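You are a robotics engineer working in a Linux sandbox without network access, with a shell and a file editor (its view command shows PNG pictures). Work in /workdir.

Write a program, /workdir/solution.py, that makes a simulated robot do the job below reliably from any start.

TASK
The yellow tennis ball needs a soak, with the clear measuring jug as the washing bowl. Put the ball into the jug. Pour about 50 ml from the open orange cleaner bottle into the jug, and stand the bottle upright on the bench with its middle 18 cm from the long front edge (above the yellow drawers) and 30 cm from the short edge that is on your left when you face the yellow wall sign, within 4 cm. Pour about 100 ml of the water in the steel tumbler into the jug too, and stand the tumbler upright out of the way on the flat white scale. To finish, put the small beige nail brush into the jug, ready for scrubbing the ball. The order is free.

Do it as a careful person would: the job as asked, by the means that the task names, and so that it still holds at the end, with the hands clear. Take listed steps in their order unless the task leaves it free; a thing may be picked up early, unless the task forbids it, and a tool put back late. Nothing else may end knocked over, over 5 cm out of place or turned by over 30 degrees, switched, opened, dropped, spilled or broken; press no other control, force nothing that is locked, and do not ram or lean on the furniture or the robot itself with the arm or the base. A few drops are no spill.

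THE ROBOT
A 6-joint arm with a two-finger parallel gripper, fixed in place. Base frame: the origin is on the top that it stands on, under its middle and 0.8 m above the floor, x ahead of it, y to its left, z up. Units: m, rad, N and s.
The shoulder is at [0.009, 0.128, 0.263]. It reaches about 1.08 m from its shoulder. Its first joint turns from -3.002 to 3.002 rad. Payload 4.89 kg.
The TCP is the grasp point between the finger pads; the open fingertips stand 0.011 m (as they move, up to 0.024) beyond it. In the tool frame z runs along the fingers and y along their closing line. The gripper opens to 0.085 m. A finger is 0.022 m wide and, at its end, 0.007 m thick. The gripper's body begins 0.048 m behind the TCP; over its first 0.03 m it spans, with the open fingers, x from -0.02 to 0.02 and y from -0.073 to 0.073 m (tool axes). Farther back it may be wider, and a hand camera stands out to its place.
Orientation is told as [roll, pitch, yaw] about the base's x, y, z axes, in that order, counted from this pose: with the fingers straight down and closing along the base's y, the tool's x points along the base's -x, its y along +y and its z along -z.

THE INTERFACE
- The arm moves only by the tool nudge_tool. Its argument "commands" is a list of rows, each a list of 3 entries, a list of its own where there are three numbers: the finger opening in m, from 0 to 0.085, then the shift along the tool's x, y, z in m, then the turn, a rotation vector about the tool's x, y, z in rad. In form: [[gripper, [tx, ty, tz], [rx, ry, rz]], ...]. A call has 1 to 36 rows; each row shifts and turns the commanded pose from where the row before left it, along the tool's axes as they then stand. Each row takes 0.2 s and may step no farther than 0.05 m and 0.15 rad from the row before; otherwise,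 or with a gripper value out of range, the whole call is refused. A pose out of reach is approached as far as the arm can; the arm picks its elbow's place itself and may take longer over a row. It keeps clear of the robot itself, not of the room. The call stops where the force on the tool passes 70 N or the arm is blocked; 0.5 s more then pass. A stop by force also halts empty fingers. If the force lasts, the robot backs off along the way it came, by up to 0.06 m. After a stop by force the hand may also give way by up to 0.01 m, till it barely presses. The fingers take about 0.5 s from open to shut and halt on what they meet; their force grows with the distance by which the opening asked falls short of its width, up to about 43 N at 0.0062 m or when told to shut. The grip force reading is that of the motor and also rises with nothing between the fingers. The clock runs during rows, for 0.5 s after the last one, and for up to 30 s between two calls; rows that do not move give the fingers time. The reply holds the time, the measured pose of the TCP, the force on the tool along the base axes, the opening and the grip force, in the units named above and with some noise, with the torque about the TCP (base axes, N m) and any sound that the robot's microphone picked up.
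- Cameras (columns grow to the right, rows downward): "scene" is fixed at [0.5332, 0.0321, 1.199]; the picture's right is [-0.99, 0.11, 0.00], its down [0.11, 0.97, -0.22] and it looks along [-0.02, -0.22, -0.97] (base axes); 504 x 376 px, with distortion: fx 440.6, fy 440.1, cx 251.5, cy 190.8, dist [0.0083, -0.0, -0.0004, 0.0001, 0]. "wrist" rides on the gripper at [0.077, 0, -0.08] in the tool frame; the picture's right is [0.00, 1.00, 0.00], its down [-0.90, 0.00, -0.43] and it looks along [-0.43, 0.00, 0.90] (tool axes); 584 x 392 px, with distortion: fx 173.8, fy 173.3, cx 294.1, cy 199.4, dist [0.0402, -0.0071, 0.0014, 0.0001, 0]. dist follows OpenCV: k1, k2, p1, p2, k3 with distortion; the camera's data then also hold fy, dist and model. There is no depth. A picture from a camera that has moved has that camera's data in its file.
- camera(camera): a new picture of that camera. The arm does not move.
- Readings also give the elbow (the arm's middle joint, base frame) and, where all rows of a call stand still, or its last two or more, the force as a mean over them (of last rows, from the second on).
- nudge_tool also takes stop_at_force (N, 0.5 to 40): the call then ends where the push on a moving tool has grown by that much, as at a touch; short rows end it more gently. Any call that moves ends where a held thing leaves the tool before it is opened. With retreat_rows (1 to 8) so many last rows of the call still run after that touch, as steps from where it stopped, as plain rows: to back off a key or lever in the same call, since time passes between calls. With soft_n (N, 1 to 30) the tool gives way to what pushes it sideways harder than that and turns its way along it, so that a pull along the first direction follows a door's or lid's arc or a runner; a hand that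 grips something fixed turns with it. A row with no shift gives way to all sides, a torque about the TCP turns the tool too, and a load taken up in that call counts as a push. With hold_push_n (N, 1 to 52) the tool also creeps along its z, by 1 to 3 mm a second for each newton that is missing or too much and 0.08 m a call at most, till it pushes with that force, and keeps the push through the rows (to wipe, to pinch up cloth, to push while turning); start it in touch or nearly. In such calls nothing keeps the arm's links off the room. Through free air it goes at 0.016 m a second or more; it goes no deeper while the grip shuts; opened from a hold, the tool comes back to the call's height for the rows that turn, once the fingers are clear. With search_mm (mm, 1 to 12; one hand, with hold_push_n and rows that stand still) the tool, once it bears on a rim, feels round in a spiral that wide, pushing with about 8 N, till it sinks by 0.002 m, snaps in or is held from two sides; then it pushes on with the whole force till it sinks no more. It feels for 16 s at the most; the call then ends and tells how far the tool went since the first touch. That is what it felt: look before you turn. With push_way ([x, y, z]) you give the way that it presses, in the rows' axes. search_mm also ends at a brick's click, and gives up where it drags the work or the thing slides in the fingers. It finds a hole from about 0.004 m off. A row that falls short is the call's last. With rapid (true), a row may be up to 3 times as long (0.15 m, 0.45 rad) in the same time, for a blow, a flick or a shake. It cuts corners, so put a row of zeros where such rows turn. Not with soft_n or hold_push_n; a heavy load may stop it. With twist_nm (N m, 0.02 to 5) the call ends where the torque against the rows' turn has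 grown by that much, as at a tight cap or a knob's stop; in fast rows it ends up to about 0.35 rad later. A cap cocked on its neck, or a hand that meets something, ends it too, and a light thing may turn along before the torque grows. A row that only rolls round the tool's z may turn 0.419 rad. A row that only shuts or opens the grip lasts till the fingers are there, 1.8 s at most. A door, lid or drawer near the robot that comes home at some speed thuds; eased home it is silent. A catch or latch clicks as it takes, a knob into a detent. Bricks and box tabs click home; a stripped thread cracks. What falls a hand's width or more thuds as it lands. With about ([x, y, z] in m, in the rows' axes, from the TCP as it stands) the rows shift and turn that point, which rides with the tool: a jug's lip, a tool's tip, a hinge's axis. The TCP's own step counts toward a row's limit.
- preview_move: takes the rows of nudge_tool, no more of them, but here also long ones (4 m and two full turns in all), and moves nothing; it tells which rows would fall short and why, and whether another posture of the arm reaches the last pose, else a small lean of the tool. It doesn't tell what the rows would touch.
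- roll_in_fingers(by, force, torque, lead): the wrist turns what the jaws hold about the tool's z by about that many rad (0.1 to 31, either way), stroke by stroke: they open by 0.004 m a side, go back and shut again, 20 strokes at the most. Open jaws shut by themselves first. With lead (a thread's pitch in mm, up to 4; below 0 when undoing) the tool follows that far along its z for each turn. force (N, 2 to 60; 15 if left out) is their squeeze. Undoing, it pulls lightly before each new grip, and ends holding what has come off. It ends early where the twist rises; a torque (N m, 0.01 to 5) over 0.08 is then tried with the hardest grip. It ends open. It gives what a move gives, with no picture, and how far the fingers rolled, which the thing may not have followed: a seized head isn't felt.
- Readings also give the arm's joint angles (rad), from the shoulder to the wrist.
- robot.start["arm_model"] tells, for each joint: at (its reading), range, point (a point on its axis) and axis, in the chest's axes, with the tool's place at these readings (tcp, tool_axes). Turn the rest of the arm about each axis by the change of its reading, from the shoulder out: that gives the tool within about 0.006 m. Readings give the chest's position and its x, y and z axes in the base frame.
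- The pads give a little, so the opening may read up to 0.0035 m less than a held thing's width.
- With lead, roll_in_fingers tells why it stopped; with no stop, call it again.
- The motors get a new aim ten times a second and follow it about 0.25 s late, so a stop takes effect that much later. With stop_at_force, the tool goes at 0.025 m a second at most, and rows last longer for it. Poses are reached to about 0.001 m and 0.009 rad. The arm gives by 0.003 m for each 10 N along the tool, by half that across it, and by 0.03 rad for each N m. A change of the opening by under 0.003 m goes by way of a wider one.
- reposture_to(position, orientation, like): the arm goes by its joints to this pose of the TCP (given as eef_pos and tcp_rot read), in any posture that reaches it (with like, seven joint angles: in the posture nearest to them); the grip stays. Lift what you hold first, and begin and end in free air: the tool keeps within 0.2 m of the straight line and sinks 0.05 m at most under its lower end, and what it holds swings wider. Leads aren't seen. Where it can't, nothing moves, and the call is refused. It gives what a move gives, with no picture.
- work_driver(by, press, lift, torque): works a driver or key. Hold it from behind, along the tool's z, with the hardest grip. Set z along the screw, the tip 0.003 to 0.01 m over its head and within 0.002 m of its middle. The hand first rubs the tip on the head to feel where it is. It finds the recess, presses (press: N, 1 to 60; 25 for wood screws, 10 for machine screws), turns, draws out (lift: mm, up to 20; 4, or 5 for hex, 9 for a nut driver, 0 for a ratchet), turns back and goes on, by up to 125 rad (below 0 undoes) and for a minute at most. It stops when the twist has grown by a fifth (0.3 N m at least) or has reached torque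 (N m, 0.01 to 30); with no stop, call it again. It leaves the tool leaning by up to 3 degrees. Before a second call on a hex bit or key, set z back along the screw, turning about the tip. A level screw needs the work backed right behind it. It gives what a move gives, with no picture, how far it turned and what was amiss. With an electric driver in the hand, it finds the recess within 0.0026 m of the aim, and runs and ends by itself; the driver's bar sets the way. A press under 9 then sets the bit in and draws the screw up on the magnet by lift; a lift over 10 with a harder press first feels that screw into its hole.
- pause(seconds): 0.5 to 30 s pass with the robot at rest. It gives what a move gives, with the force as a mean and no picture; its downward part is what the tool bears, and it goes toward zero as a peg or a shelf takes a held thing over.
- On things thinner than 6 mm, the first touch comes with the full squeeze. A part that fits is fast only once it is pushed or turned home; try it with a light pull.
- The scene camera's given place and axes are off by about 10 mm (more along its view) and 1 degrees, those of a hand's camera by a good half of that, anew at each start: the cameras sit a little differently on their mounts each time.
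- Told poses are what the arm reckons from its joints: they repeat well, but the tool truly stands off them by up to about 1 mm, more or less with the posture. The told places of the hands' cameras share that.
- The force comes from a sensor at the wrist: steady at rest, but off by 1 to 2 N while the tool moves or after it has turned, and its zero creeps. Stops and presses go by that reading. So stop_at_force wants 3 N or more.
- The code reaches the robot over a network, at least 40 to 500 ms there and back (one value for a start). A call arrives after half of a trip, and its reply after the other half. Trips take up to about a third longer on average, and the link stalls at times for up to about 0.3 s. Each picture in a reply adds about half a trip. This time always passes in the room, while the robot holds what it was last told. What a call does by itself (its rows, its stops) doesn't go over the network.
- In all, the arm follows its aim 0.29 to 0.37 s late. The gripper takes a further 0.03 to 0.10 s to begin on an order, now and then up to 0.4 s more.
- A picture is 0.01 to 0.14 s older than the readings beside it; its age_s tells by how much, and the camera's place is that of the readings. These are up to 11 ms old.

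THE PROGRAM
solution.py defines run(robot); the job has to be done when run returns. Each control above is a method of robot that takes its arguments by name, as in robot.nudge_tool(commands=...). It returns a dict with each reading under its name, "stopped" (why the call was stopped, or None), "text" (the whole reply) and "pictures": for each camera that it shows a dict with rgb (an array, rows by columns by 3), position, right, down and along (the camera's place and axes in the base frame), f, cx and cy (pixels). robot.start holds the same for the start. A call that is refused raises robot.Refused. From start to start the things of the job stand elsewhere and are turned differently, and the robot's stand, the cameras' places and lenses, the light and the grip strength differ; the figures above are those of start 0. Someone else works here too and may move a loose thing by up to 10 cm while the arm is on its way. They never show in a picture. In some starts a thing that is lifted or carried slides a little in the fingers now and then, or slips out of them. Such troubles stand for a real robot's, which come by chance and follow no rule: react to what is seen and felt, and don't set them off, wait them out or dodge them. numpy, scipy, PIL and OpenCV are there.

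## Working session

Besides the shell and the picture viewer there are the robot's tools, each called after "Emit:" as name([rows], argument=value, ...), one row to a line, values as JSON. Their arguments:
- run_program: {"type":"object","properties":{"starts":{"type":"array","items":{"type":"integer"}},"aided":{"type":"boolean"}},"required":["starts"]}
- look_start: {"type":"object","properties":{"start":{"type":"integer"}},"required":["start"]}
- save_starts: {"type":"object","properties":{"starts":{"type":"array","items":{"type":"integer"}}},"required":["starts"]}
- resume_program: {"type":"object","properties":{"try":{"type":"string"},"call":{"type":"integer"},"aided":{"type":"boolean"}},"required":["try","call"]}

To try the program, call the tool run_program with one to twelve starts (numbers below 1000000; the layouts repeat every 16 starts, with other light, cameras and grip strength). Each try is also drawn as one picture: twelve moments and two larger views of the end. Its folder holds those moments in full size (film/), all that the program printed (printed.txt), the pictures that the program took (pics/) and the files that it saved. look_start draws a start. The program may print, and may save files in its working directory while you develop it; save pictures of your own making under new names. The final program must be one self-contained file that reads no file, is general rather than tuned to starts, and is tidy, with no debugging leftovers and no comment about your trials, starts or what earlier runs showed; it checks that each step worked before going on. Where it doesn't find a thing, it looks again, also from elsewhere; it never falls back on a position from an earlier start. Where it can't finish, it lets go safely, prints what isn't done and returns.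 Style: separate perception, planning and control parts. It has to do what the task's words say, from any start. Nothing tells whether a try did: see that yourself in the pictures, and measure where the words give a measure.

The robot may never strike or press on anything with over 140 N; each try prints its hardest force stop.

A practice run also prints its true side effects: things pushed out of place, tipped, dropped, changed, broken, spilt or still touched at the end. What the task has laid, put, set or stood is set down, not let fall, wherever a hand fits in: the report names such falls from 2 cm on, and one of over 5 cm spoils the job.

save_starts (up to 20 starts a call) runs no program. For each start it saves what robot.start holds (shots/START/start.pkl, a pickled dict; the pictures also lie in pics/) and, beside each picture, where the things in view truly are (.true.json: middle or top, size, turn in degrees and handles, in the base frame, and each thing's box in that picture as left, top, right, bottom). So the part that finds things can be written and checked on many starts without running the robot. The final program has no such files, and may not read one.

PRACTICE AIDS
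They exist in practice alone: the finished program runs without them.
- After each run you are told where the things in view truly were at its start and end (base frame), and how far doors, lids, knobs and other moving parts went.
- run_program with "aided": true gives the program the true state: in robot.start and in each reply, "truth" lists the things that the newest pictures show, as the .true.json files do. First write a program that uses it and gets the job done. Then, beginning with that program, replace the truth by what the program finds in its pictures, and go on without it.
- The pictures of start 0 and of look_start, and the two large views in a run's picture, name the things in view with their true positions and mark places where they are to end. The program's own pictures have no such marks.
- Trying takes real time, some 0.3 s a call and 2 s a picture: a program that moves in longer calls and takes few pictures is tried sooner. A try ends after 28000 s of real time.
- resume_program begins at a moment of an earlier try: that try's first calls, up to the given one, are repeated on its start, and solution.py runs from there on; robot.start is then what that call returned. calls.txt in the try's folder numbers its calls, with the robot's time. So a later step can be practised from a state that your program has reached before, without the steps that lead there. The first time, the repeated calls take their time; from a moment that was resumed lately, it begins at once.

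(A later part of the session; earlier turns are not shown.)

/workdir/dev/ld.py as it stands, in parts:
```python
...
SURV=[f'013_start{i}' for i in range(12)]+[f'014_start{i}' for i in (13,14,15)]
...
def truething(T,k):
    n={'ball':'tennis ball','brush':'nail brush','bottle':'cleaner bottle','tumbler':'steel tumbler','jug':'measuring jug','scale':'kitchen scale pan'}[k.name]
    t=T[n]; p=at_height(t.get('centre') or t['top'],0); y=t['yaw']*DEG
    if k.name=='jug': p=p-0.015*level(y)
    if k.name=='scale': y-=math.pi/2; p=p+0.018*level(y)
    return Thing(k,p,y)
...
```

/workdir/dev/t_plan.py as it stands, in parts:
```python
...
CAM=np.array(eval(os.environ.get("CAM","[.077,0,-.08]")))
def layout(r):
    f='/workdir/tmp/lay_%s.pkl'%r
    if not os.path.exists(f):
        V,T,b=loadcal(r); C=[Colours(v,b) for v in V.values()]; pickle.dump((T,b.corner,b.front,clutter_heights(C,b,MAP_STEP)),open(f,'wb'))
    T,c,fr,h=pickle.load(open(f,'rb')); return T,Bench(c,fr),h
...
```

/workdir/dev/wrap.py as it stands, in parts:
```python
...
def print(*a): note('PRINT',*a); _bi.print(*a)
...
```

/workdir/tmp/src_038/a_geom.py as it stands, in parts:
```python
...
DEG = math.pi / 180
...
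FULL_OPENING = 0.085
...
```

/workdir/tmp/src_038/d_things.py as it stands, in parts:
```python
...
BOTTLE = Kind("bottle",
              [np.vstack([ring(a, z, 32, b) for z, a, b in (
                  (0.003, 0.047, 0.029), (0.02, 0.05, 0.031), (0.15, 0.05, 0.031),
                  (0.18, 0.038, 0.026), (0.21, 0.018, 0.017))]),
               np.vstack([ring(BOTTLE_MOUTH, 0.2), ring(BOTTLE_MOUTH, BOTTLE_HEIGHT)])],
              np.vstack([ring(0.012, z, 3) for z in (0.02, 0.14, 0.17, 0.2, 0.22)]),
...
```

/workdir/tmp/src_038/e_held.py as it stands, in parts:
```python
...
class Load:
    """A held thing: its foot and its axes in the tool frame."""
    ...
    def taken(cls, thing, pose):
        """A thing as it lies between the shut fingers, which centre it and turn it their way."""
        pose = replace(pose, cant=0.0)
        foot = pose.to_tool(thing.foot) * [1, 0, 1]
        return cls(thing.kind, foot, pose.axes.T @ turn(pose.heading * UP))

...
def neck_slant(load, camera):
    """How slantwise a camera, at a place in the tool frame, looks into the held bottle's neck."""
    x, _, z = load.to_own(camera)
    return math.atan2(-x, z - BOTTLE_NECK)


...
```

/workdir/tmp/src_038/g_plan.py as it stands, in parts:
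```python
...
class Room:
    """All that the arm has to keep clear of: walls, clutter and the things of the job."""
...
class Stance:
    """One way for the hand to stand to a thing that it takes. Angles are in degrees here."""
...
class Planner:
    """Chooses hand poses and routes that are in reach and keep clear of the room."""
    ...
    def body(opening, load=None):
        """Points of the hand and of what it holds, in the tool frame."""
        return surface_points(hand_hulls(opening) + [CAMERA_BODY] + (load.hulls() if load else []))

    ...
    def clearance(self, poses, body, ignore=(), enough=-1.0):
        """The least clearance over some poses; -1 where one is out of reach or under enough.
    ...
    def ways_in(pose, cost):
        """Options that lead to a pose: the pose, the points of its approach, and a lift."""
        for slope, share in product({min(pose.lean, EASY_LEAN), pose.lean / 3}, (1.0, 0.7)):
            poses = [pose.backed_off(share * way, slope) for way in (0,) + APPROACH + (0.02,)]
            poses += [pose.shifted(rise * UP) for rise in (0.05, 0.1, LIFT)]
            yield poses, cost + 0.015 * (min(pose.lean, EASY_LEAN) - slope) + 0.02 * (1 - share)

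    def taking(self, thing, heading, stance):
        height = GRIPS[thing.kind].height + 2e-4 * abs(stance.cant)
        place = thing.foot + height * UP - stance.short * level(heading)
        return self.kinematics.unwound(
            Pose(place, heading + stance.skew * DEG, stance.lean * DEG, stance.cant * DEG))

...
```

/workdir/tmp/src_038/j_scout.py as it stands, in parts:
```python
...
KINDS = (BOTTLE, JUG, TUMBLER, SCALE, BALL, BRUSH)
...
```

```bash
cd /workdir && cat src/a_geom.py src/h_ctrl.py; ls; ls dev; cat build.sh
```

```text
"""Soak a tennis ball: dose cleaner and water into a jug, then put the ball and a brush in.

The file has five parts: geometry, perception (pictures to places), planning (places to hand
poses), control (hand poses to robot calls) and the job itself. Units are m, rad and ml.
"""
import math
from collections import Counter
from contextlib import suppress
from dataclasses import dataclass, replace
from functools import partial
from itertools import product

import cv2
import numpy as np
from scipy import ndimage, optimize, spatial
from scipy.spatial.transform import Rotation

# ======================================================================================
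# Geometry
# ======================================================================================

DEG = math.pi / 180
UP = np.array([0.0, 0.0, 1.0])
FULL_OPENING = 0.085
CAMERA_IN_TOOL = np.array([0.077, 0.0, -0.08])
CAMERA_PITCH = 25 * DEG  # at this lean of the hand its camera looks straight down


class Failure(Exception):
    """A step cannot be done, or its check shows that it did not work."""


class NoRoom(Failure):
    """No pose or way is in reach and clear."""


class Mishap(Failure):
    """Something went otherwise than planned, and the step is worth another try."""


class NoWay(NoRoom, Mishap):
    """No way leads to a chosen pose, but another pose may do."""


def level(heading):
    """The level unit vector with this heading."""
    return np.array([math.cos(heading), math.sin(heading), 0.0])


def at_height(point, z):
    return np.array([point[0], point[1], z], float)


def bearing(vector):
    return math.atan2(vector[1], vector[0])


def wrap(angle):
    return (angle + math.pi) % math.tau - math.pi


def distance(a, b):
    """The distance of two points as seen from above."""
    return math.hypot(a[0] - b[0], a[1] - b[1])


def turn(rotation_vector):
    return Rotation.from_rotvec(rotation_vector).as_matrix()


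def turn_between(first, second):
    """The rotation vector from one set of axes to another, in the first one's terms."""
    return Rotation.from_matrix(first.T @ second).as_rotvec()


def ring(radius, z, count=24, other_radius=None):
    """Points on a level circle or ellipse around the z axis."""
    angle = np.arange(count) * math.tau / count
    across = radius if other_radius is None else other_radius
    return np.stack([radius * np.cos(angle), across * np.sin(angle), np.full(count, z)], -1)


def hand_axes(heading, lean, cant=0.0):
    ahead, right = level(heading), level(heading - math.pi / 2)
    up = UP * math.cos(cant) + right * math.sin(cant)
    return np.column_stack([ahead * math.cos(lean) + up * math.sin(lean),
                            right * math.cos(cant) - UP * math.sin(cant),
                            ahead * math.sin(lean) - up * math.cos(lean)])


@dataclass(frozen=True)
class Pose:
    """A hand pose.

    The fingers lean from straight down toward the heading, and the camera rides on that side.
    The cant tips the closing line out of the level.
    """
    position: np.ndarray
    heading: float
    lean: float
    cant: float = 0.0

    @classmethod
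    def putting(cls, tool_point, place, *angles):
        """The pose that brings a point which rides with the tool to a place."""
        return cls(place - hand_axes(*angles) @ tool_point, *angles)

    @classmethod
    def from_axes(cls, position, axes):
        heading = bearing(axes[:, 1]) + math.pi / 2
        x, _, z = level(heading) @ axes
        return cls(position, heading, math.atan2(z, x), -math.asin(axes[2, 1]))

    @property
    def angles(self):
        return np.array([self.heading, self.lean, self.cant])

    @property
    def axes(self):
        return hand_axes(self.heading, self.lean, self.cant)

    def to_base(self, tool_points):
        return self.position + tool_points @ self.axes.T

    def to_tool(self, points):
        return (points - self.position) @ self.axes

    def shifted(self, shift):
        return replace(self, position=self.position + shift)

    def backed_off(self, way, slope):
        """Moved up and back along a line that leans by the slope from the vertical."""
        return self.shifted(-way * hand_axes(self.heading, slope, self.cant)[:, 2])

    def raised_to(self, z):
        return replace(self, position=at_height(self.position, max(z, self.position[2])))


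# ======================================================================================
# Control
# ======================================================================================

ROW_TIME = 0.2
MAX_ROWS = 36


class Slipped(Mishap):
    """What the hand held has left it."""

    def __init__(self, kind):
        super().__init__(f"the {kind.name} slipped out of the fingers")
        self.kind = kind


class Sagged(Mishap):
    """The load lies badly in the fingers, and has to be taken anew."""


class Blocked(Mishap):
    """The hand did not get where it was sent."""

    def __init__(self, reason, goal):
        super().__init__(reason)
        self.goal = goal


@dataclass(frozen=True)
class Pace:
    speed: float
    turn_speed: float


FREE, CARRY, GENTLE = Pace(0.2, 0.6), Pace(0.12, 0.4), Pace(0.06, 0.2)
CREEP, FEEL = Pace(0.012, 0.1), Pace(0.008, 0.1)


class Hand:
    """Moves the arm along paths, works the fingers and takes pictures."""

    def __init__(self, robot, kinematics):
        self.robot, self.kinematics = robot, kinematics
        self.opening = FULL_OPENING
        self.load = None
        self._take(robot.start)
        self.pose = self._measured_pose()
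        self.camera = Camera(robot.start["pictures"]["wrist"], self.position, self.axes)

    def _take(self, reply):
        self.reading = reply
        self.position = np.array(reply["eef_pos"], float)
        self.axes = Rotation.from_euler("xyz", reply["tcp_rot"]).as_matrix() * [-1, 1, -1]
        self.width = reply["gripper_width"]

    def _measured_pose(self):
        return self.kinematics.unwound(Pose.from_axes(self.position, self.axes))

    def _send(self, poses, **options):
        """One call through these poses; tells why it was stopped, if it was."""
        rows, position, axes = [], self.position, self.axes
        for pose in poses:
            rows.append([float(self.opening), ((pose.position - position) @ axes).tolist(),
                         turn_between(axes, pose.axes).tolist()])
            position, axes = pose.position, pose.axes
        try:
            self._take(self.robot.nudge_tool(commands=rows, **options))
        except self.robot.Refused as refusal:
            raise Blocked(f"a move was refused: {refusal}", poses[-1]) from refusal
        stopped = self.reading["stopped"]
        short = (np.linalg.norm(self.position - position) > 0.008
                 or np.linalg.norm(turn_between(self.axes, axes)) > 0.05)
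        self.pose = self._measured_pose() if stopped or short else poses[-1]
        self._check_load(stopped)
        return stopped or ("the arm fell short" if short else None)

    def _check_load(self, stopped):
        """Tells by the fingers' opening whether the load is still where they took it."""
        if not self.load:
            return
        if "left the tool" in (stopped or ""):
            self._take(self.robot.pause(seconds=1))
        kind, grip = self.load.kind, GRIPS[self.load.kind]
        if self.width < min(grip.widths[0], grip.squeeze + 0.005):
            self.load = None
            raise Slipped(kind)
        if self.barely_holds() and not self.load.slack:
            self.load = self.load.out_of_sight()
            raise Sagged(f"the {kind.name} hangs by its end")

    def barely_holds(self):
        return self.width < GRIPS[self.load.kind].widths[0]

    @staticmethod
    def _timed(path, pace):
        """Lists of one pose for each row, call by call, that ease in and out along a path."""
        table = np.array([np.append(pose.position, pose.angles) for pose in path])
        steps = np.diff(table, axis=0)
        times = np.append(0, np.cumsum(1e-6 + np.maximum(
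            np.linalg.norm(steps[:, :3], axis=1) / pace.speed,
            np.linalg.norm(steps[:, 3:], axis=1) / pace.turn_speed)))
        calls = math.ceil(times[-1] / ROW_TIME / (MAX_ROWS - 4))
        count = math.ceil(times[-1] / ROW_TIME / calls) + 2
        speeds = np.minimum(np.minimum(np.arange(count), np.arange(count)[::-1]) + 1, 3)
        shares = np.append(np.cumsum(speeds) / speeds.sum(), 1.0)
        for call in range(calls):
            moments = (call + shares) * times[-1] / calls
            rows = np.column_stack([np.interp(moments, times, column) for column in table.T])
            yield [Pose(row[:3], *row[3:]) for row in rows]

    def follow(self, path, pace, touch=None):
        """Goes along a path. With a touch force it may end early, and tells whether it did."""
        if (np.allclose(path[0].position, path[-1].position, atol=1e-4)
                and np.allclose(path[0].angles, path[-1].angles, atol=1e-4)):
            return False
        options = {"stop_at_force": touch} if touch else {}
        for poses in self._timed(path, pace):
            stopped = self._send(poses, **options)
            if stopped and touch and "as was asked" in stopped:
                return True
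            if stopped:
                self._retrace(path)
                raise Blocked(stopped, path[-1])
        return False

    def _retrace(self, path):
        """Goes back to the start of a path that the hand has got stuck on."""
        reached = np.argmin([np.linalg.norm(pose.position - self.position) + 0.1 * np.linalg.norm(
            turn_between(pose.axes, self.axes)) for pose in path])
        here = replace(self.pose, heading=path[reached].heading
                       + wrap(self.pose.heading - path[reached].heading))
        for poses in self._timed([here] + path[:max(reached, 1)][::-1], GENTLE):
            if self._send(poses):
                break

    def move(self, goal, pace, touch=None, pivot=np.zeros(3)):
        goal = replace(goal, heading=self.pose.heading + wrap(goal.heading - self.pose.heading))
        return self.follow(line(self.pose, goal, pivot), pace, touch)

    def travel(self, goal, planner):
        body, pace = planner.body(self.width, self.load), CARRY if self.load else FREE
        for path in planner.route(self.pose, goal, body):
            self.follow(path, GENTLE if planner.clearance(path, body) < TIGHT else pace)

    def holds(self, kind):
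        return self.load is not None and self.load.kind is kind

    def set_opening(self, opening, steps=1):
        """Shuts or opens the fingers; in several steps it goes more softly."""
        for self.opening in np.linspace(self.width, opening, steps + 1)[1:].clip(0, FULL_OPENING):
            self._send([self.pose] * (4 if steps == 1 else 1))

    def wait(self, seconds):
        self._take(self.robot.pause(seconds=seconds))
        self._check_load(self.reading["stopped"])

    def look(self):
        view = View(self.robot.camera(camera="wrist")["pictures"]["wrist"], self.camera, self.width)
        if self.load:
            view.clear &= view.uncovered(self.load.hulls(), 10)
        return view
build.sh
dev
pics
runs
shots
solution.py
src
start0
tmp
base.py
bot.py
cam.py
ctl0.py
disp.py
disp2.py
e1.py
e2.py
e3.py
e4.py
e5.py
e6.py
e7.py
e8.py
e9.py
ed.py
fake.py
hd.py
id.py
kin.py
ld.py
leans.py
mont.py
plot.py
rep.sh
replay.py
replay2.py
s0.py
s1.py
sheet.py
show.py
show2.py
show3.py
t_b0.py
t_b1.py
t_b2.py
t_b3.py
t_b4.py
t_br.py
t_br2.py
t_br3.py
t_br4.py
t_br5.py
t_br6.py
t_br7.py
t_dbg.py
t_dbg2.py
t_dbg3.py
t_edge.py
t_el.py
t_fa.py
t_g3.py
t_g4.py
t_g5.py
t_g6.py
t_g7.py
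t_g8.py
t_gauge.py
t_gauge2.py
t_h0.py
t_h1.py
t_h2.py
t_h3.py
t_h4.py
t_h5.py
t_h6.py
t_hit.py
t_i0.py
t_i1.py
t_i2.py
t_i3.py
t_i4.py
t_i5.py
t_map.py
t_mc.py
t_mc2.py
t_mc3.py
t_mc4.py
t_mouth.py
t_plan.py
t_self.py
t_trk.py
t_tum.py
t_tum2.py
t_tum3.py
t_w0.py
t_w1.py
t_watch.py
weigh.py
weights.py
when.py
wrap.py
x1.py
x10.py
x11.py
x12.py
x2.py
x3.py
x4.py
x5.py
x52.py
x6.py
x7.py
x8.py
x9.py
xw.py
#!/bin/sh
cd /workdir; cat src/[a-y]_*.py "$@" > solution.py; python3 -c "import ast;ast.parse(open('solution.py').read())"
```

```bash
cd /workdir && cat dev/weigh.py dev/xw.py dev/wrap.py dev/replay2.py dev/rep.sh dev/t_plan.py
```

```text
def _weigh(job):
    """dev only: the bottle on the scale, and a picture of the display"""
    sc, hand = job.scout, job.hand
    job.take(BOTTLE)
    home = sc.things[BOTTLE].foot
    job.set_down(sc.where(SCALE).to_base(SCALE_PAN), SCALE)
    d = sc.things[SCALE].to_base(np.array([0.09, 0, 0.018]))
    for v in sc._views([d + 0.36 * UP, d + 0.42 * UP, d + 0.48 * UP] + list(d + ring(.08, .45, 4)), d + ring(0.04, 0, 8)):
        mark('weigh'); hand.look(); break
    return home

_pour0 = Job.pour
def _pour(self, dose):
    try: _pour0(self, dose)
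    except Failure as e:
        if isinstance(e, Mishap) or dose is not CLEANER: raise
        print('FAILURE', e)
    if dose is CLEANER:
        self.persist(_weigh, self)
Job.pour = _pour


import pickle as _pk, traceback as _tb, builtins as _bi, time as _tm
_LOG=[]; _NOTES=[]; _TAG=['']; _LAST=[None]; _CALLS=[0]; _TRUE={}
def _fmt(a):
    if isinstance(a,(float,np.floating)): return '%.3g'%a if abs(a)<100 else '%.0f'%a
    if isinstance(a,np.ndarray): return np.array2string(a,precision=1,suppress_small=True)
    return str(a)
def note(*a): _NOTES.append('%5.1f c%d #%d '%(_LAST[0]['time'] if _LAST[0] else 0,_CALLS[0],len(_LOG)-1)+' '.join(map(_fmt,a)))
def mark(t): _TAG[0]=t
def print(*a): note('PRINT',*a); _bi.print(*a)
class _Spy:
    def __init__(s,r):
        s.r=r; s.start=r.start; s.Refused=r.Refused; s.keep(r.start)
    def keep(s,x):
        _LAST[0]={k:v for k,v in x.items() if k not in('pictures','truth','text')}
        if x.get('stopped'): note('STOPPED' if 'as was asked' not in x['stopped'] else 'touch',x['stopped'][:70],np.array(x['eef_pos'])*1000,np.array(x['wrist_force']))
        for l in x.get('text','').split('\n'):
            if l.startswith(('heard','out of reach')): note(l)
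        return x
    def nudge_tool(s,**k): _CALLS[0]+=1; return s.keep(s.r.nudge_tool(**k))
    def pause(s,**k): _CALLS[0]+=1; return s.keep(s.r.pause(**k))
    def camera(s,camera):
        _CALLS[0]+=1; r=s.r.camera(camera=camera); _LOG.append((_TAG[0] or 'n%d'%len(_LOG),camera,dict(r,reading=_LAST[0],load=_JOB[0].hand.load and (_JOB[0].hand.load.kind.name,_JOB[0].hand.load.foot,_JOB[0].hand.load.axes)))); _TAG[0]=''; return r
_JOB=[]
def _after(cls,name,f):
    old=getattr(cls,name) if not isinstance(cls,dict) else cls[name]
    def new(*a,**k):
        r=old(*a,**k); f(r,*a,**k); return r
    if isinstance(cls,dict): cls[name]=new
    else: setattr(cls,name,new)
_after(Job,'__init__',lambda r,s,robot:_JOB.append(s))
_after(globals(),'find_thing',lambda t,k,c,cells:note('found',k.name,t.foot[:2]*1000,t.yaw/DEG,t.match,len(c)))
_after(globals(),'area_in_jug',lambda a,j,c,l,z:note('area',l.__name__,a*1e4))
_after(Finder,'refine',lambda t,s,t0:len(s.views)==1 and note('watch',t.kind.name,(t.foot-t0.foot)[:2]*1000,(t.yaw-t0.yaw)/DEG,t.match))
_after(Planner,'grasp',lambda r,s,t,now:note('grasp',t.kind.name,r[0].angles/DEG,(r[0].position-t.foot)*1000))
_after(Planner,'set_down',lambda r,s,l,g,now,sup:note('set_down',r[0].angles/DEG,(r[0].to_base(l.foot)-g)*1000,'z',r[0].position[2]*1000))
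_after(Job,'close_in',lambda r,s,*a:note('width',s.hand.width,s.hand.reading['grip_force']))
_after(Job,'let_run',lambda r,s,p,t:note('ran',p.heading/DEG,'aim %.2f got %.2f'%(t/DEG,s.hand.load.tilt(s.hand.axes)/DEG)))
def _tr(r,s,view=None,standing=False):
    L=s.hand.load
    if L: note('track lean %.1f tilt %.1f'%(L.upright_lean/DEG,L.tilt(s.hand.axes)/DEG),-L.foot@L.axes*1000,r,'LOST' if L.slack else '')
    _tr.last=L
_tr.last=None
_after(Job,'track',_tr)
_run=run
def run(robot):
    t0=_tm.process_time()
    try: _run(_Spy(robot))
    except Exception: note(_tb.format_exc()); _bi.print(_tb.format_exc()[-400:])
    finally:
        note('cpu',_tm.process_time()-t0)
        _pk.dump(_LOG,open('log.pkl','wb')); open('notes.txt','w').write('\n'.join(_NOTES)+'\n')
        j=_JOB[0]; b=j.scout.bench
        if b: _pk.dump((j.hand.camera.mount_error,b.corner,b.front)+tuple((t.foot,t.yaw) for t in [j.scout.things.get(SCALE)] if t),open('cal.pkl','wb'))
_after(Account,'before_go',lambda r,s,a:note('ACCOUNT',s.dose.liquid,np.array(a),'full',s.full,'left',s.left))
_after(Account,'after_go',lambda r,s,t,a:note('ACCOUNT',s.dose.liquid,np.array(a),'tilt %.2f'%(t/DEG),'left',s.left,'surplus',s.surplus,'poured',s.poured))
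_after(Job,'feel_down',lambda r,s,p:note('felt',r*1000))
"""per grip of a plain run: slants, leans and gauge readings"""
exec(open('/workdir/dev/replay.py').read().split("if __name__")[0])
def series(r):
    pics,cam=calibrated(r); V=[View(p,cam,.061) for p in pics[13:]]
    P=[Pose.from_axes(v.hand_position,v.hand_axes) for v in V]; out=[]; L=None
    for k,(v,p) in enumerate(zip(V,P)):
        if k+1<len(P) and p.lean>55*DEG and abs(p.position[2]-.148)<.004 and P[k+1].position[2]>.2 and P[k+1].lean>45*DEG:
            L=nominal(v,.003 if p.lean<59.5*DEG else .002); st=True; out.append([]); low=False
        elif L is None: continue
        else: st=False
        low|=p.lean<10*DEG
        if low and p.lean>40*DEG: L=None; continue
        v.clear&=v.uncovered(L.hulls(),10); N,a=bottle_in_hand(v,L,st); L=N or L
        out[-1].append(dict(n=pics[13+k]['n'],lean=p.lean/DEG,head=p.heading/DEG,tilt=L.tilt(v.hand_axes)/DEG,up=L.upright_lean/DEG,slant=neck_slant(L,v.in_tool)/DEG,z=L.grasp_point[2]*1e3,a=a,load=(L.foot,L.axes),lost=N is None))
    return V[0].in_tool,out
if __name__=='__main__':
  for r in sys.argv[1:]:
    f=f'/workdir/tmp/se_{r}.pkl'
    if not os.path.exists(f): pickle.dump(series(r),open(f,'wb'))
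    c,out=pickle.load(open(f,'rb')); print(r[-3:],'cam',(c*1e3).round())
    for g in out:
        s='  grip l%.0f h%.0f s%.0f:'%(g[0]['lean'],g[0]['head'],g[0]['slant']); i=0
        while i<len(g):
            go=g[i]['tilt']>90; j=i
            while j<len(g) and (g[j]['tilt']>90)==go: j+=1
            h=[x for x in g[i:j] if x['tilt']>80]
            if go: s+=' GO%.1f'%np.median([x['tilt'] for x in h[-5:]])
            elif h: A=[x['a'] for x in h if x['a']]; s+=' (u%.1f s%.0f z%.0f %s)'%(h[-1]['up'],h[-1]['slant'],h[-1]['z'],'%.0f/%d'%(np.median(A),len(A)) if A else '--')
            i=j
        print(s)
#!/bin/sh
cd /workdir; python3 dev/disp.py "$@"; for s in "$@"; do echo == $s; grep -E "ACCOUNT|PRINT|STOPPED|heard|out of reach|LOST|Traceback" runs/$s/notes.txt | grep -v -E "PRINT (Poured|The job)" | cut -c1-140; done
exec(open('/workdir/dev/ld.py').read())
import os
CAM=np.array(eval(os.environ.get("CAM","[.077,0,-.08]")))
def layout(r):
    f='/workdir/tmp/lay_%s.pkl'%r
    if not os.path.exists(f):
        V,T,b=loadcal(r); C=[Colours(v,b) for v in V.values()]; pickle.dump((T,b.corner,b.front,clutter_heights(C,b,MAP_STEP)),open(f,'wb'))
    T,c,fr,h=pickle.load(open(f,'rb')); return T,Bench(c,fr),h
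kin=Kinematics(pickle.load(open('/workdir/shots/0/start.pkl','rb')))
def go(goal,body):
    global now
    ps=P.route(now,goal,body); now=ps[-1][-1]; return ps[1][0].position[2]
if __name__=='__main__':
  for r in [SURV[int(i)] for i in sys.argv[1:]] or SURV:
    T,b,h=layout(r); t0=time.time()
    th={k:truething(T,k) for k in KINDS}; room=Room(b,h,th.values())
    P=Planner(kin,room,CAM); now=Pose(np.array([.3,0,.45]),math.pi,0.4); s=r[-2:]
    try:
      for k,dose in ((BOTTLE,CLEANER),(TUMBLER,WATER),(BALL,0),(BRUSH,0)):
        t=th[k]; g,ap,op=P.grasp(t,now); body=P.body(GRIPS[k].opening); c=P.clearance([g]+[g.shifted(x) for x in ap],body,[k]); go(g.shifted(ap[0]),body)
        s+=' |%s %3.0f %2.0f %.0f %.0f c%2.0f'%(k.name[:2],g.heading/DEG,g.lean/DEG,g.cant/DEG,distance(g.position,t.foot)*1000,min(c*1000,99)); L=Load.taken(t,g); room.forget(k); now=g.shifted(.17*UP); body=P.body(.06,L)
        if dose:
            p=Pour.plan(P,dose,L,th[JUG],now); z=go(p.pose(L,0),body); pl=b.point(.3,.18) if k is BOTTLE else th[SCALE].to_base(SCALE_PAN)
            d,cl=P.set_down(L,pl,now,None if k is BOTTLE else SCALE); z2=go(d.shifted(.17*UP),body); s+=' p%3.0f %.2f s%3.0f c%2.0f %.2f'%(p.heading/DEG,z,d.heading/DEG,min(99,1000*P.clearance([d],P.body(.085),[SCALE])),z2); now=d.shifted(cl); room.note(Thing(k,pl,d.heading))
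        else:
            d=P.release(L,th[JUG],now); z=go(d.shifted(.12*UP),body); s+=' r%3.0f %.2f'%(d.heading/DEG,z)
    except Failure as e: s+=' FAIL %s'%e
    print(s,'%.0fs'%(time.time()-t0),flush=True)
```

```bash
cd /workdir && ls runs | tail -40 | tr '\n' ' '; echo; time python3 dev/replay2.py $(ls runs | grep -E '^038_') 2>&1 | cut -c1-330
```

```text
033_start35 033_start40 033_start47 033_start9 034_start100 034_start101 034_start102 034_start103 034_start104 034_start105 034_start106 034_start107 034_start108 034_start109 034_start110 034_start111 035_start100 036_start11 036_start6 037_start13 037_start7 037_start9 038_start112 038_start113 038_start114 038_start115 038_start116 038_start117 038_start118 038_start119 038_start120 038_start121 038_start122 038_start123 039_start121 040_start123 041_start118 042_start117 043_start116 044_start120 
112 cam [ 75.   1. -70.]
  grip l58 h264 s38:
  grip l58 h-57 s39: (u58.4 s39 z149 382/6) GO94.2 (u58.4 s39 z149 366/6) GO95.0 (u58.3 s39 z149 346/6) GO95.6 (u58.2 s38 z149 329/5)
113 cam [ 71.   4. -76.]
  grip l58 h-78 s44: (u56.1 s34 z154 388/6) GO93.9 (u56.0 s34 z154 375/6) GO94.3 (u55.8 s33 z154 357/6) GO94.8 (u55.6 s33 z154 337/5)
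114 cam [ 81.   0. -86.]
  grip l62 h215 s44: (u56.2 s33 z148 383/6) GO94.2 (u56.2 s33 z148 367/6) GO94.5 (u56.1 s33 z148 347/6) GO94.7 (u56.0 s33 z148 334/5)
115 cam [ 79.  -0. -77.]
  grip l61 h196 s41: (u58.4 s32 z152 380/6) GO94.2 (u58.2 s32 z152 361/6) GO94.8 (u58.1 s31 z152 343/6) GO95.1 (u58.0 s31 z152 326/5)
116 cam [ 78.  -2. -82.]
  grip l61 h197 s44: (u55.2 s26 z155 --)
  grip l61 h-60 s44: (u61.4 s44 z147 387/6) GO93.7 (u61.3 s44 z147 374/6) GO94.3 (u61.2 s44 z147 357/6) GO94.9 (u61.1 s43 z147 338/5)
117 cam [ 75.  -3. -78.]
  grip l58 h-63 s41: (u49.9 s21 z149 --)
  grip l58 h-55 s41: (u58.0 s40 z148 387/6) GO94.1 (u57.8 s40 z148 372/6) GO94.8 (u57.7 s39 z148 358/6) GO95.1 (u57.5 s39 z149 344/6) GO95.1 (u57.3 s38 z149 330/5)
118 cam [ 87.   5. -94.]
  grip l61 h209 s41: (u54.6 s28 z144 --)
  grip l61 h-48 s41: (u61.4 s41 z144 387/6) GO94.2 (u61.4 s41 z144 370/6) GO94.8 (u61.3 s41 z144 353/6) GO95.2 (u61.2 s41 z144 341/6) GO95.4 (u61.2 s41 z144 330/5)
119 cam [ 73.   2. -82.]
  grip l58 h184 s44: (u58.3 s44 z149 389/6) GO93.7 (u58.3 s44 z149 378/6) GO94.3 (u58.2 s44 z149 362/6) GO94.7 (u58.1 s44 z149 348/6) GO94.7 (u58.0 s43 z149 335/5)
120 cam [ 76.   3. -77.]
  grip l58 h106 s41: (u58.2 s41 z146 385/6) GO94.1 (u58.0 s41 z146 369/6) GO94.7 (u57.8 s40 z146 351/6) GO94.8 (u57.7 s40 z146 338/5)
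121 cam [ 87.  -2. -86.]
  grip l58 h-89 s33: (u57.4 s31 z148 392/6) GO93.4 (u57.3 s30 z148 381/6) GO94.2 (u57.2 s30 z148 373/6) GO94.5 (u57.0 s30 z148 363/6) GO95.4 (u56.7 s29 z148 --)
  grip l58 h269 s33: (u54.1 s25 z148 --)
  grip l58 h-88 s33: (u53.2 s22 z148 --)
  grip l58 h269 s33: (u54.0 s24 z148 --) GO95.2 (u53.6 s23 z148 --) GO95.6 (u53.2 s22 z149 --) GO95.9 (u51.7 s18 z149 --) GO95.1 (u51.4 s17 z149 --)
122 cam [ 78.   3. -81.]
  grip l58 h268 s40: (u58.3 s40 z148 387/6) GO94.3 (u58.2 s40 z148 372/6) GO94.9 (u58.2 s40 z148 350/6) GO95.5 (u58.1 s40 z148 333/5)
123 cam [ 85.  -2. -85.]
  grip l61 h102 s38: (u57.9 s33 z148 377/3)
  grip l58 h-49 s35: (u56.4 s31 z148 352/6) GO94.9 (u56.3 s31 z148 337/6) GO94.8 (u56.2 s30 z148 336/5)
real	0m1.175s
user	0m0.565s
sys	0m0.128s
```

```bash
cd /workdir && cat src/b_view.py | sed -n 1,146p; grep -n "BOTTLE" src/d_things.py | head -20; grep -n "def hand_hulls" -A22 src/*.py
```

```text
# ======================================================================================
# Perception: pictures
# ======================================================================================

def hand_hulls(opening):
    """Corner points, in the tool frame, of convex bodies that together hold the gripper."""
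    def slab(half_x, outline):
        return np.array([[x, y, z] for x in (-half_x, half_x) for y, z in outline])

    pad = opening / 2
    tip = 0.025 - 0.014 * (opening / FULL_OPENING) ** 3
    finger = slab(0.011, [(pad, tip), (pad + 0.008, tip), (pad + 0.015, tip - 0.04),
                          (pad, tip - 0.04)])
    outer_link = slab(0.014, [(pad + 0.002, tip - 0.04), (pad + 0.032, tip - 0.046),
                              (0.069, -0.078), (0.069, -0.094), (0.02, -0.094)])
    inner_link = slab(0.02, [(pad + 0.001, tip - 0.041), (pad + 0.014, tip - 0.041),
                             (0.02, -0.08), (0.006, -0.074)])
    palm = np.vstack([slab(0.02, [(-0.025, -0.051), (0.025, -0.051)]),
                      ring(0.039, -0.066, 12), ring(0.039, -0.14, 12)])
    sides = [finger, outer_link, inner_link]
    return sides + [hull * [1, -1, 1] for hull in sides] + [palm]


def told_place(picture):
    """The position and the axes of a picture's camera, as the robot tells them."""
    left, _, right = np.linalg.svd(np.column_stack(
        [picture["right"], picture["down"], picture["along"]]))
    return np.array(picture["position"], float), left @ right


class Camera:
    """The hand's camera. Its true place on the mount is found from the pictures."""

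    def __init__(self, picture, hand_position, hand_axes_):
        position, axes = told_place(picture)
        self.hand_offset = (hand_position - position) @ axes  # the hand, in the camera's frame
        self.hand_turn = axes.T @ hand_axes_
        self.mount_error = np.zeros(6)  # a shift and a turn along the camera's own axes
        self.bench_colour = np.full(3, 128, np.float32)


class View:
    """One picture of the hand's camera, with the hand pose that goes with it."""

    def __init__(self, picture, camera, opening):
        self.camera = camera
        self.rgb = np.asarray(picture["rgb"], np.float32)
        self.told_position, self.told_axes = told_place(picture)
        self.hand_position = self.told_position + self.told_axes @ camera.hand_offset
        self.hand_axes = self.told_axes @ camera.hand_turn
        self.focal = np.array([picture["f"], picture.get("fy", picture["f"])])
        self.centre = np.array([picture["cx"], picture["cy"]])
        self.distortion = np.array(picture.get("dist", np.zeros(5)), float)
        self.opening = opening
        self.update()

    def update(self):
        """Takes over the present estimate of the mount."""
        self.place(self.camera.mount_error)
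        self.clear = self.uncovered(hand_hulls(self.opening))

    def place(self, mount_error):
        self.position = self.told_position + self.told_axes @ mount_error[:3]
        self.axes = self.told_axes @ turn(mount_error[3:])

    @property
    def in_tool(self):
        """The camera's place in the tool frame."""
        return (self.position - self.hand_position) @ self.hand_axes

    def uncovered(self, tool_hulls, margin=5):
        """The pixels that these bodies, which ride with the tool, leave free."""
        covered = np.zeros(self.rgb.shape[:2], np.uint8)
        for hull in tool_hulls:
            pairs = np.linspace(hull[:, None], hull[None, :], 5).reshape(-1, 3)
            points = self.from_tool(pairs)
            points = points[self.depth(points) > 0.006]
            if len(points) > 2:
                outline = cv2.convexHull(np.round(self.project(points)).astype(np.int32))
                cv2.fillConvexPoly(covered, outline, 1)
        return cv2.dilate(covered, np.ones((2 * margin + 1,) * 2, np.uint8)) == 0

    def from_tool(self, tool_points):
        return self.hand_position + tool_points @ self.hand_axes.T

    def depth(self, points):
        return (points - self.position) @ self.axes[:, 2]

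    def _distort(self, x, y):
        k1, k2, p1, p2, k3 = self.distortion
        r2 = np.minimum(x * x + y * y, 5.0)
        scale = 1 + r2 * (k1 + r2 * (k2 + r2 * k3))
        return (scale, 2 * p1 * x * y + p2 * (r2 + 2 * x * x),
                p1 * (r2 + 2 * y * y) + 2 * p2 * x * y)

    def project(self, points):
        """The pixels of these points; what is behind the camera lands far off the picture."""
        local = (points - self.position) @ self.axes
        depth = np.maximum(local[..., 2], 1e-4)
        x, y = (np.clip(local[..., i] / depth, -50, 50) for i in (0, 1))
        scale, dx, dy = self._distort(x, y)
        return np.stack([x * scale + dx, y * scale + dy], -1) * self.focal + self.centre

    def rays(self, pixels):
        """Unit vectors from the camera through these pixels."""
        u, v = np.moveaxis((pixels - self.centre) / self.focal, -1, 0)
        x, y = u, v
        for _ in range(6):
            scale, dx, dy = self._distort(x, y)
            x, y = (u - dx) / scale, (v - dy) / scale
        rays = np.stack([x, y, np.ones_like(x)], -1) @ self.axes.T
        return rays / np.linalg.norm(rays, axis=-1, keepdims=True)

    def on_plane(self, pixels, z=0.0):
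        """Where these pixels meet a level plane; rays that miss it end far away."""
        rays = self.rays(pixels)
        reach = (self.position[2] - z) / np.maximum(-rays[..., 2], 1e-3)
        return self.position + rays * reach[..., None]

    def all_pixels(self):
        return np.dstack(np.indices(self.clear.shape)[::-1]).astype(float)

    def sample(self, image, points):
        """The values of an image of this view at these points, and 0 off the picture."""
        return sample_pixels(image, self.project(points))

    def sees(self, points):
        return self.sample(self.clear, points) > 0.99


def sample_pixels(image, pixels):
    flat = pixels.reshape(-1, 2).astype(np.float32)
    width = 1024
    padded = np.resize(flat, (-(-len(flat) // width), width, 2))
    values = cv2.remap(np.asarray(image, np.float32), padded, None, cv2.INTER_LINEAR)
    values = values.reshape((-1,) + image.shape[2:])[:len(flat)]
    return values.reshape(pixels.shape[:-1] + image.shape[2:])


def grid(low, high, step):
    """Points on the bench plane; the first index runs along x."""
    x, y = np.meshgrid(np.arange(low[0], high[0], step), np.arange(low[1], high[1], step),
                       indexing="ij")
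    return np.dstack([x, y, np.zeros_like(x)])
11:BOTTLE_NECK, BOTTLE_HEIGHT, BOTTLE_LIP, BOTTLE_MOUTH = 0.217, 0.233, 0.248, 0.0165
89:BOTTLE = Kind("bottle",
93:               np.vstack([ring(BOTTLE_MOUTH, 0.2), ring(BOTTLE_MOUTH, BOTTLE_HEIGHT)])],
src/b_view.py:7:def hand_hulls(opening):
src/b_view.py-8-    """Corner points, in the tool frame, of convex bodies that together hold the gripper."""
src/b_view.py-9-    def slab(half_x, outline):
src/b_view.py-10-        return np.array([[x, y, z] for x in (-half_x, half_x) for y, z in outline])
src/b_view.py-11-
src/b_view.py-12-    pad = opening / 2
src/b_view.py-13-    tip = 0.025 - 0.014 * (opening / FULL_OPENING) ** 3
src/b_view.py-14-    finger = slab(0.011, [(pad, tip), (pad + 0.008, tip), (pad + 0.015, tip - 0.04),
src/b_view.py-15-                          (pad, tip - 0.04)])
src/b_view.py-16-    outer_link = slab(0.014, [(pad + 0.002, tip - 0.04), (pad + 0.032, tip - 0.046),
src/b_view.py-17-                              (0.069, -0.078), (0.069, -0.094), (0.02, -0.094)])
src/b_view.py-18-    inner_link = slab(0.02, [(pad + 0.001, tip - 0.041), (pad + 0.014, tip - 0.041),
src/b_view.py-19-                             (0.02, -0.08), (0.006, -0.074)])
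src/b_view.py-20-    palm = np.vstack([slab(0.02, [(-0.025, -0.051), (0.025, -0.051)]),
src/b_view.py-21-                      ring(0.039, -0.066, 12), ring(0.039, -0.14, 12)])
src/b_view.py-22-    sides = [finger, outer_link, inner_link]
src/b_view.py-23-    return sides + [hull * [1, -1, 1] for hull in sides] + [palm]
src/b_view.py-24-
src/b_view.py-25-
src/b_view.py-26-def told_place(picture):
src/b_view.py-27-    """The position and the axes of a picture's camera, as the robot tells them."""
src/b_view.py-28-    left, _, right = np.linalg.svd(np.column_stack(
src/b_view.py-29-        [picture["right"], picture["down"], picture["along"]]))
```

```bash
cd /workdir && cat dev/ld.py | head -40; cat dev/ed.py; cat dev/leans.py; CAM="[.087,-.002,-.086]" timeout 550 python3 dev/t_plan.py 9 11 6 2>&1 | cut -c1-200
```

```text
import sys,pickle,glob,json,time
from PIL import Image
for _f in sorted(glob.glob('/workdir/src/[a-y]_*.py')): exec(compile(open(_f).read(),_f,'exec'))
def rpy(r): return Rotation.from_euler('xyz',r).as_matrix()@np.diag([-1.,1,-1])
def mkcam(r):
    x=pickle.load(open(f'/workdir/runs/{r}/log.pkl','rb'))[0][2]; rd=x['reading']
    cam=Camera(x['pictures']['wrist'],np.array(rd['eef_pos']),rpy(rd['tcp_rot'])); C=pickle.load(open(f'/workdir/runs/{r}/cal.pkl','rb')); cam.mount_error=C[0]; return cam,C
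def mkview(pic,cam,rd): return View(pic,cam,rd['gripper_width'])
def load(run,cam):
    V={}; T={}
    for tag,c,r in pickle.load(open(f'/workdir/runs/{run}/log.pkl','rb')):
        for t in r.get('truth') or []: T.setdefault(t['name'],t)
        if c=='wrist':
            v=mkview(r['pictures'][c],cam,r.get('reading')); v.truth={t['name']:t for t in r.get('truth') or []}; v.reading=r.get('reading'); v.tag=tag
            k=tag
            while k in V: k+="'"
            V[k]=v
    return V,T,cam
def save(ims,cols=3,scale=1,out='/workdir/tmp/a.png',names=None):
    L=[]
    for k,i in enumerate(ims):
        i=np.clip(i,0,255).astype(np.uint8)
        if i.ndim==2: i=np.dstack([i]*3)
        if scale!=1: i=cv2.resize(i,None,fx=scale,fy=scale,interpolation=cv2.INTER_AREA if scale<1 else cv2.INTER_CUBIC)
        i=np.ascontiguousarray(i)
        if names: cv2.putText(i,str(names[k]),(4,14),0,0.5,(255,255,0))
        L.append(i)
    h=max(i.shape[0] for i in L); w=max(i.shape[1] for i in L)
    W=np.zeros((h*(-(-len(L)//cols)),w*cols,3),np.uint8)
    for k,i in enumerate(L): W[(k//cols)*h:(k//cols)*h+i.shape[0],(k%cols)*w:(k%cols)*w+i.shape[1]]=i
    Image.fromarray(W).save(out)
SURV=[f'013_start{i}' for i in range(12)]+[f'014_start{i}' for i in (13,14,15)]
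def benchframe(T):
    b=T['cleaning bench top']; yaw=(b['yaw']-90)*DEG; return at_height(b['top'],0),level(yaw),level(yaw+math.pi/2)
def loadcal(r):
    V,T,cam=load(r); C=pickle.load(open('/workdir/tmp/cal.pkl','rb'))[r]; cam.mount_error=C[0]; b=Bench(C[1],C[2])
    for v in V.values(): v.update()
    return V,T,b
def truething(T,k):
    n={'ball':'tennis ball','brush':'nail brush','bottle':'cleaner bottle','tumbler':'steel tumbler','jug':'measuring jug','scale':'kitchen scale pan'}[k.name]
def sub(f,a,b):
    f='/workdir/'+f; s=open(f).read(); assert s.count(a)>=1,(f,a); open(f,'w').write(s.replace(a,b,1))
def between(f,a,b,new):
    f='/workdir/'+f; s=open(f).read(); i=s.index(a); j=s.index(b,i) if b else len(s); open(f,'w').write(s[:i]+new+s[j:])
"""hand lean and height at each picture of a plain run"""
import sys,glob,json,numpy as np,math
r=sys.argv[1]
fs=sorted(glob.glob(f'/workdir/runs/{r}/pics/*_wrist.json'),key=lambda f:int(f.split('/')[-1].split('_')[0]))[1:]
cams=[l.split() for l in open(f'/workdir/runs/{r}/calls.txt') if l.strip().endswith('camera')]
out=[]
for k,f in zip(cams,fs):
    c=json.load(open(f)); a=np.array(c['along']); rt=np.array(c['right']); hd=math.atan2(rt[1],rt[0])+math.pi/2
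    lean=math.degrees(math.atan2(a@[math.cos(hd),math.sin(hd),0],-a[2]))+25.4
    if float(k[1])<float(sys.argv[2]): out.append('%s:%.0fs/%.1f'%(f.split('/')[-1][:3],float(k[1]),lean))
print(' '.join(out[11:]))
t9 |bo  90 61 0 2 c41 p 90 0.34 s 60 c46 0.34 |tu 160 35 0 0 c49 p120 0.27 s230 c42 0.27 |ba 230  0 0 0 c44 r230 0.21 |br 217  0 0 0 c52 r220 0.20 3s
11 |bo 104 61 0 2 c12 p100 0.34 s 60 c43 0.34 |tu  90 35 0 0 c49 p 90 0.27 s230 c42 0.27 |ba 210  0 0 0 c42 r210 0.21 |br 174  0 0 0 c40 r170 0.20 2s
t6 |bo 211 61 0 2 c17 p270 0.34 s 60 c44 0.34 |tu 230 35 0 0 c40 p230 0.27 s200 c23 0.27 |ba 200  0 0 0 c41 r200 0.21 |br 207  0 0 0 c52 r210 0.20 3s
```

```bash
cd /workdir && cat > tmp/t_st.py <<'E'
exec(open('/workdir/dev/t_plan.py').read().split("if __name__")[0])
# clearance by stance and heading for the bottle, in every layout
ST=[Stance(55,short=.004),Stance(58,short=.003),Stance(61,short=.002),Stance(64,short=.002),Stance(67,short=.002)]
for r in SURV:
    T,b,h=layout(r); th={k:truething(T,k) for k in KINDS}; room=Room(b,h,th.values()); P=Planner(kin,room,CAM)
    t=th[BOTTLE]; body=P.body(FULL_OPENING); s=r[-2:]+' yaw %4.0f'%(t.yaw/DEG)
    hs=(t.yaw,t.yaw+math.pi) if t.kind.turns else P.HEADINGS
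    for st in ST:
        out=[]
        for hd in hs:
            p=P.taking(t,hd,st)
            out.append(max(P.clearance(ps,body,[BOTTLE]) for ps,c in P.ways_in(p,0)))
        s+=' | %d s%.0f: '%(st.lean,neck_slant(Load.taken(t,p),CAM)/DEG)+' '.join('%4.0f'%(1000*min(o,.099)) if o>-1 else '   -' for o in out)
    print(s,flush=True)
E
CAM="[.087,-.002,-.086]" python3 tmp/t_st.py; sed -n 85,96p src/d_things.py
```

```text
t0 yaw   90 | 55 s25:  -26   34 | 58 s31:  -36   33 | 61 s36:  -45    - | 64 s41:  -53    - | 67 s47:  -59    -
t1 yaw  102 | 55 s25:   33   24 | 58 s31:   26   21 | 61 s36:   19   20 | 64 s41:   11   20 | 67 s47:    4   18
t2 yaw   35 | 55 s25:   18   29 | 58 s31:   12   24 | 61 s36:    6   17 | 64 s41:    0   10 | 67 s47:   -5    2
t3 yaw   12 | 55 s25:    8   17 | 58 s31:   -4   16 | 61 s36:  -14   16 | 64 s41:  -23   10 | 67 s47:  -34    2
t4 yaw   17 | 55 s25:   26   26 | 58 s31:   16   21 | 61 s36:    6   17 | 64 s41:   -8   10 | 67 s47:  -21    2
t5 yaw  118 | 55 s25:   11   42 | 58 s31:   10   41 | 61 s36:    8   32 | 64 s41:    5    - | 67 s47:    3    -
t6 yaw -149 | 55 s25:   30   13 | 58 s31:   24    7 | 61 s36:   17    1 | 64 s41:   10   -4 | 67 s47:    2  -10
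t7 yaw -177 | 55 s25:   30    8 | 58 s31:   24    7 | 61 s36:   17    6 | 64 s41:   10   -3 | 67 s47:    2  -14
t8 yaw  106 | 55 s25:    1   37 | 58 s31:    0    - | 61 s36:   -1    - | 64 s41:   -2    - | 67 s47:   -2    -
t9 yaw   90 | 55 s25:   43   34 | 58 s31:   41   33 | 61 s36:   41    - | 64 s41:   39    - | 67 s47:   37    -
10 yaw   90 | 55 s25:   10   34 | 58 s31:    8   33 | 61 s36:    6    - | 64 s41:    4    - | 67 s47:    1    -
11 yaw  104 | 55 s25:   13   43 | 58 s31:   12    - | 61 s36:   12    - | 64 s41:   12    - | 67 s47:    9    -
13 yaw   90 | 55 s25:   14   21 | 58 s31:   12   21 | 61 s36:   10    - | 64 s41:    6    - | 67 s47:    4    -
14 yaw   90 | 55 s25:   11   34 | 58 s31:    7   33 | 61 s36:    4    - | 64 s41:    1    - | 67 s47:   -1    -
15 yaw -125 | 55 s25:   20  -17 | 58 s31:   20  -21 | 61 s36:   17  -25 | 64 s41:   10  -27 | 67 s47:    2  -28
                                for a in np.linspace(0.1, math.pi - 0.1, 16)])],
            ring(0.02, BALL_RADIUS, 6), ball_likeness)
BRUSH = Kind("brush", [rounded_block(*BRUSH_SIZE[:2], 0.012, 0.014, BRUSH_SIZE[2] - 0.001)],
             ring(0.012, 0.028, 6), brush_likeness, 6)
BOTTLE = Kind("bottle",
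              [np.vstack([ring(a, z, 32, b) for z, a, b in (
                  (0.003, 0.047, 0.029), (0.02, 0.05, 0.031), (0.15, 0.05, 0.031),
                  (0.18, 0.038, 0.026), (0.21, 0.018, 0.017))]),
               np.vstack([ring(BOTTLE_MOUTH, 0.2), ring(BOTTLE_MOUTH, BOTTLE_HEIGHT)])],
              np.vstack([ring(0.012, z, 3) for z in (0.02, 0.14, 0.17, 0.2, 0.22)]),
              bottle_likeness, 4)
TUMBLER = Kind("tumbler",
```

```bash
cd /workdir && cat dev/fake.py; cat dev/replay.py; cat runs/038_start121/printed.txt; ls runs/038_start121
```

```text
"""replays a plain run's saved pictures through the program, up to the end of the cleaner's pour"""
import os
exec(open('/workdir/dev/replay.py').read().split("if __name__")[0])
exec(open('/workdir/dev/wrap.py').read())
r=sys.argv[1]; pics=pics_of(r)[1:]; cam0=camera_of(r,pics)
s0=pickle.load(open('/workdir/shots/0/start.pkl','rb'))
def pose_of(p):
    pos,ax=told_place(p); return pos+ax@cam0.hand_offset,ax@cam0.hand_turn
class Fake:
    class Refused(Exception): pass
    def __init__(s):
        s.k=0; s.p,s.a=pose_of(pics[0]); s.w=.085
        f='/workdir/shots/%s/start.pkl'%r.split('start')[1]
        s.start=dict(pickle.load(open(f,'rb'))) if os.path.exists(f) else dict(s0,**s.reply(),pictures={'wrist':pics[0]})
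    def reply(s):
        p,a=pose_of(pics[s.k])
        if np.linalg.norm(p-s.p)<.004 and np.linalg.norm(turn_between(a,s.a))<.02: s.p,s.a=p,a
        return dict(eef_pos=s.p,tcp_rot=Rotation.from_matrix(s.a*[-1,1,-1]).as_euler('xyz'),gripper_width=s.w,stopped=None,time=pics[s.k]['n'],grip_force=0,wrist_force=[0,0,0])
    def nudge_tool(s,commands,**k):
        for w,t,rv in commands: s.p=s.p+s.a@t; s.a=s.a@turn(rv); s.w=max(w,.0612)
        return s.reply()
    def pause(s,seconds): return s.reply()
    def camera(s,camera):
        p=pics[s.k]; q,a=pose_of(p); d=np.linalg.norm(q-s.p),np.linalg.norm(turn_between(a,s.a))
        if d[0]>.008 or d[1]>.02: note('DIVERGED',p['n'],d[0]*1e3,d[1]/DEG)
        s.k+=1; return {'pictures':{'wrist':p}}
Job.feel_down=lambda s,p:(s.hand.move(p,GENTLE),0.0)[1]
spy=_Spy(Fake()); job=Job(spy); job.persist(job.scout.survey); note('mount',job.hand.camera.mount_error*1e3,job.planner.camera*1e3)
try: job.persist(job.pour,CLEANER)
except Exception as e: note('END',repr(e))
open('/workdir/tmp/fake_%s.txt'%r,'w').write('\n'.join(_NOTES)+'\n')
"""tracks the held bottle through the saved pictures of a plain run"""
exec(open('/workdir/dev/ld.py').read())
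import os
def pics_of(r):
    fs=sorted(glob.glob(f'/workdir/runs/{r}/pics/*_wrist.json'),key=lambda f:int(f.split('/')[-1].split('_')[0]))
    out=[]
    for f in fs:
        c=json.load(open(f)); c['rgb']=np.array(Image.open(f[:-4]+'png').convert('RGB')); c['n']=int(f.split('/')[-1].split('_')[0]); out.append(c)
    return out
def camera_of(r,pics):
    s=pickle.load(open('/workdir/shots/0/start.pkl','rb'))
    cam=Camera(s['pictures']['wrist'],np.array(s['eef_pos']),rpy(s['tcp_rot']))
    return cam
def calibrated(r):
    pics=pics_of(r); cam=camera_of(r,pics); f=f'/workdir/tmp/rc_{r}.pkl'
    if not os.path.exists(f):
        V=[View(p,cam,.085) for p in pics[1:13]]
        V=[v for v in V if v.position[2]>.4]
        front,off=find_front_edge(V[:2])
        rough=find_bench(V,front,off); calibrate_mount(cam,V,rough); pickle.dump((cam.mount_error,cam.bench_colour),open(f,'wb'))
    cam.mount_error,cam.bench_colour=pickle.load(open(f,'rb')); return pics,cam
def nominal(v,short=.003):
    pose=Pose.from_axes(v.hand_position,v.hand_axes)
    return Load.taken(Thing(BOTTLE,at_height(pose.position+short*level(pose.heading),0)),pose)
if __name__=='__main__':
    r=sys.argv[1]; pics,cam=calibrated(r); print(cam.mount_error.round(4)); grips=[int(a) for a in sys.argv[2].split(',')]; end=int(sys.argv[3])
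    L=None; line_=[]
    for p in pics:
        if p['n']<grips[0] or p['n']>end: continue
        v=View(p,cam,.061); st=p['n'] in grips
        if st: L=nominal(v); print('\nGRIP')
        lean=Pose.from_axes(v.hand_position,v.hand_axes).lean/DEG
        if not st and lean>40 and v.hand_position[2]<.27 and p['n']>min(g for g in grips if g<=p['n'] and all(not(g<h<=p['n']) for h in grips))+12: continue
        v.clear&=v.uncovered(L.hulls(),10); N,a=bottle_in_hand(v,L,st); L=N or L
        if st or lean<20: print('%d t%.1f u%.1f s%.1f z%.0f %s%s |'%(p['n'],L.tilt(v.hand_axes)/DEG,L.upright_lean/DEG,neck_slant(L,v.in_tool)/DEG,L.grasp_point[2]*1e3,'-' if a is None else '[%.0f]'%a,'' if N else ' LOST'),end=' ')
Trying again, since the cleaner cannot be gauged.
Trying again, since the cleaner does not show in the bottle.
Trying again, since the cleaner does not show in the bottle.
Poured about 47 ml of cleaner.
Poured about 96 ml of water.
Trying again, since stopped in row 9: the held thing left the tool; the commanded pose is now the measured one.
The job is done.
calls.txt
film
film.png
pics
printed.txt
solution.py
```

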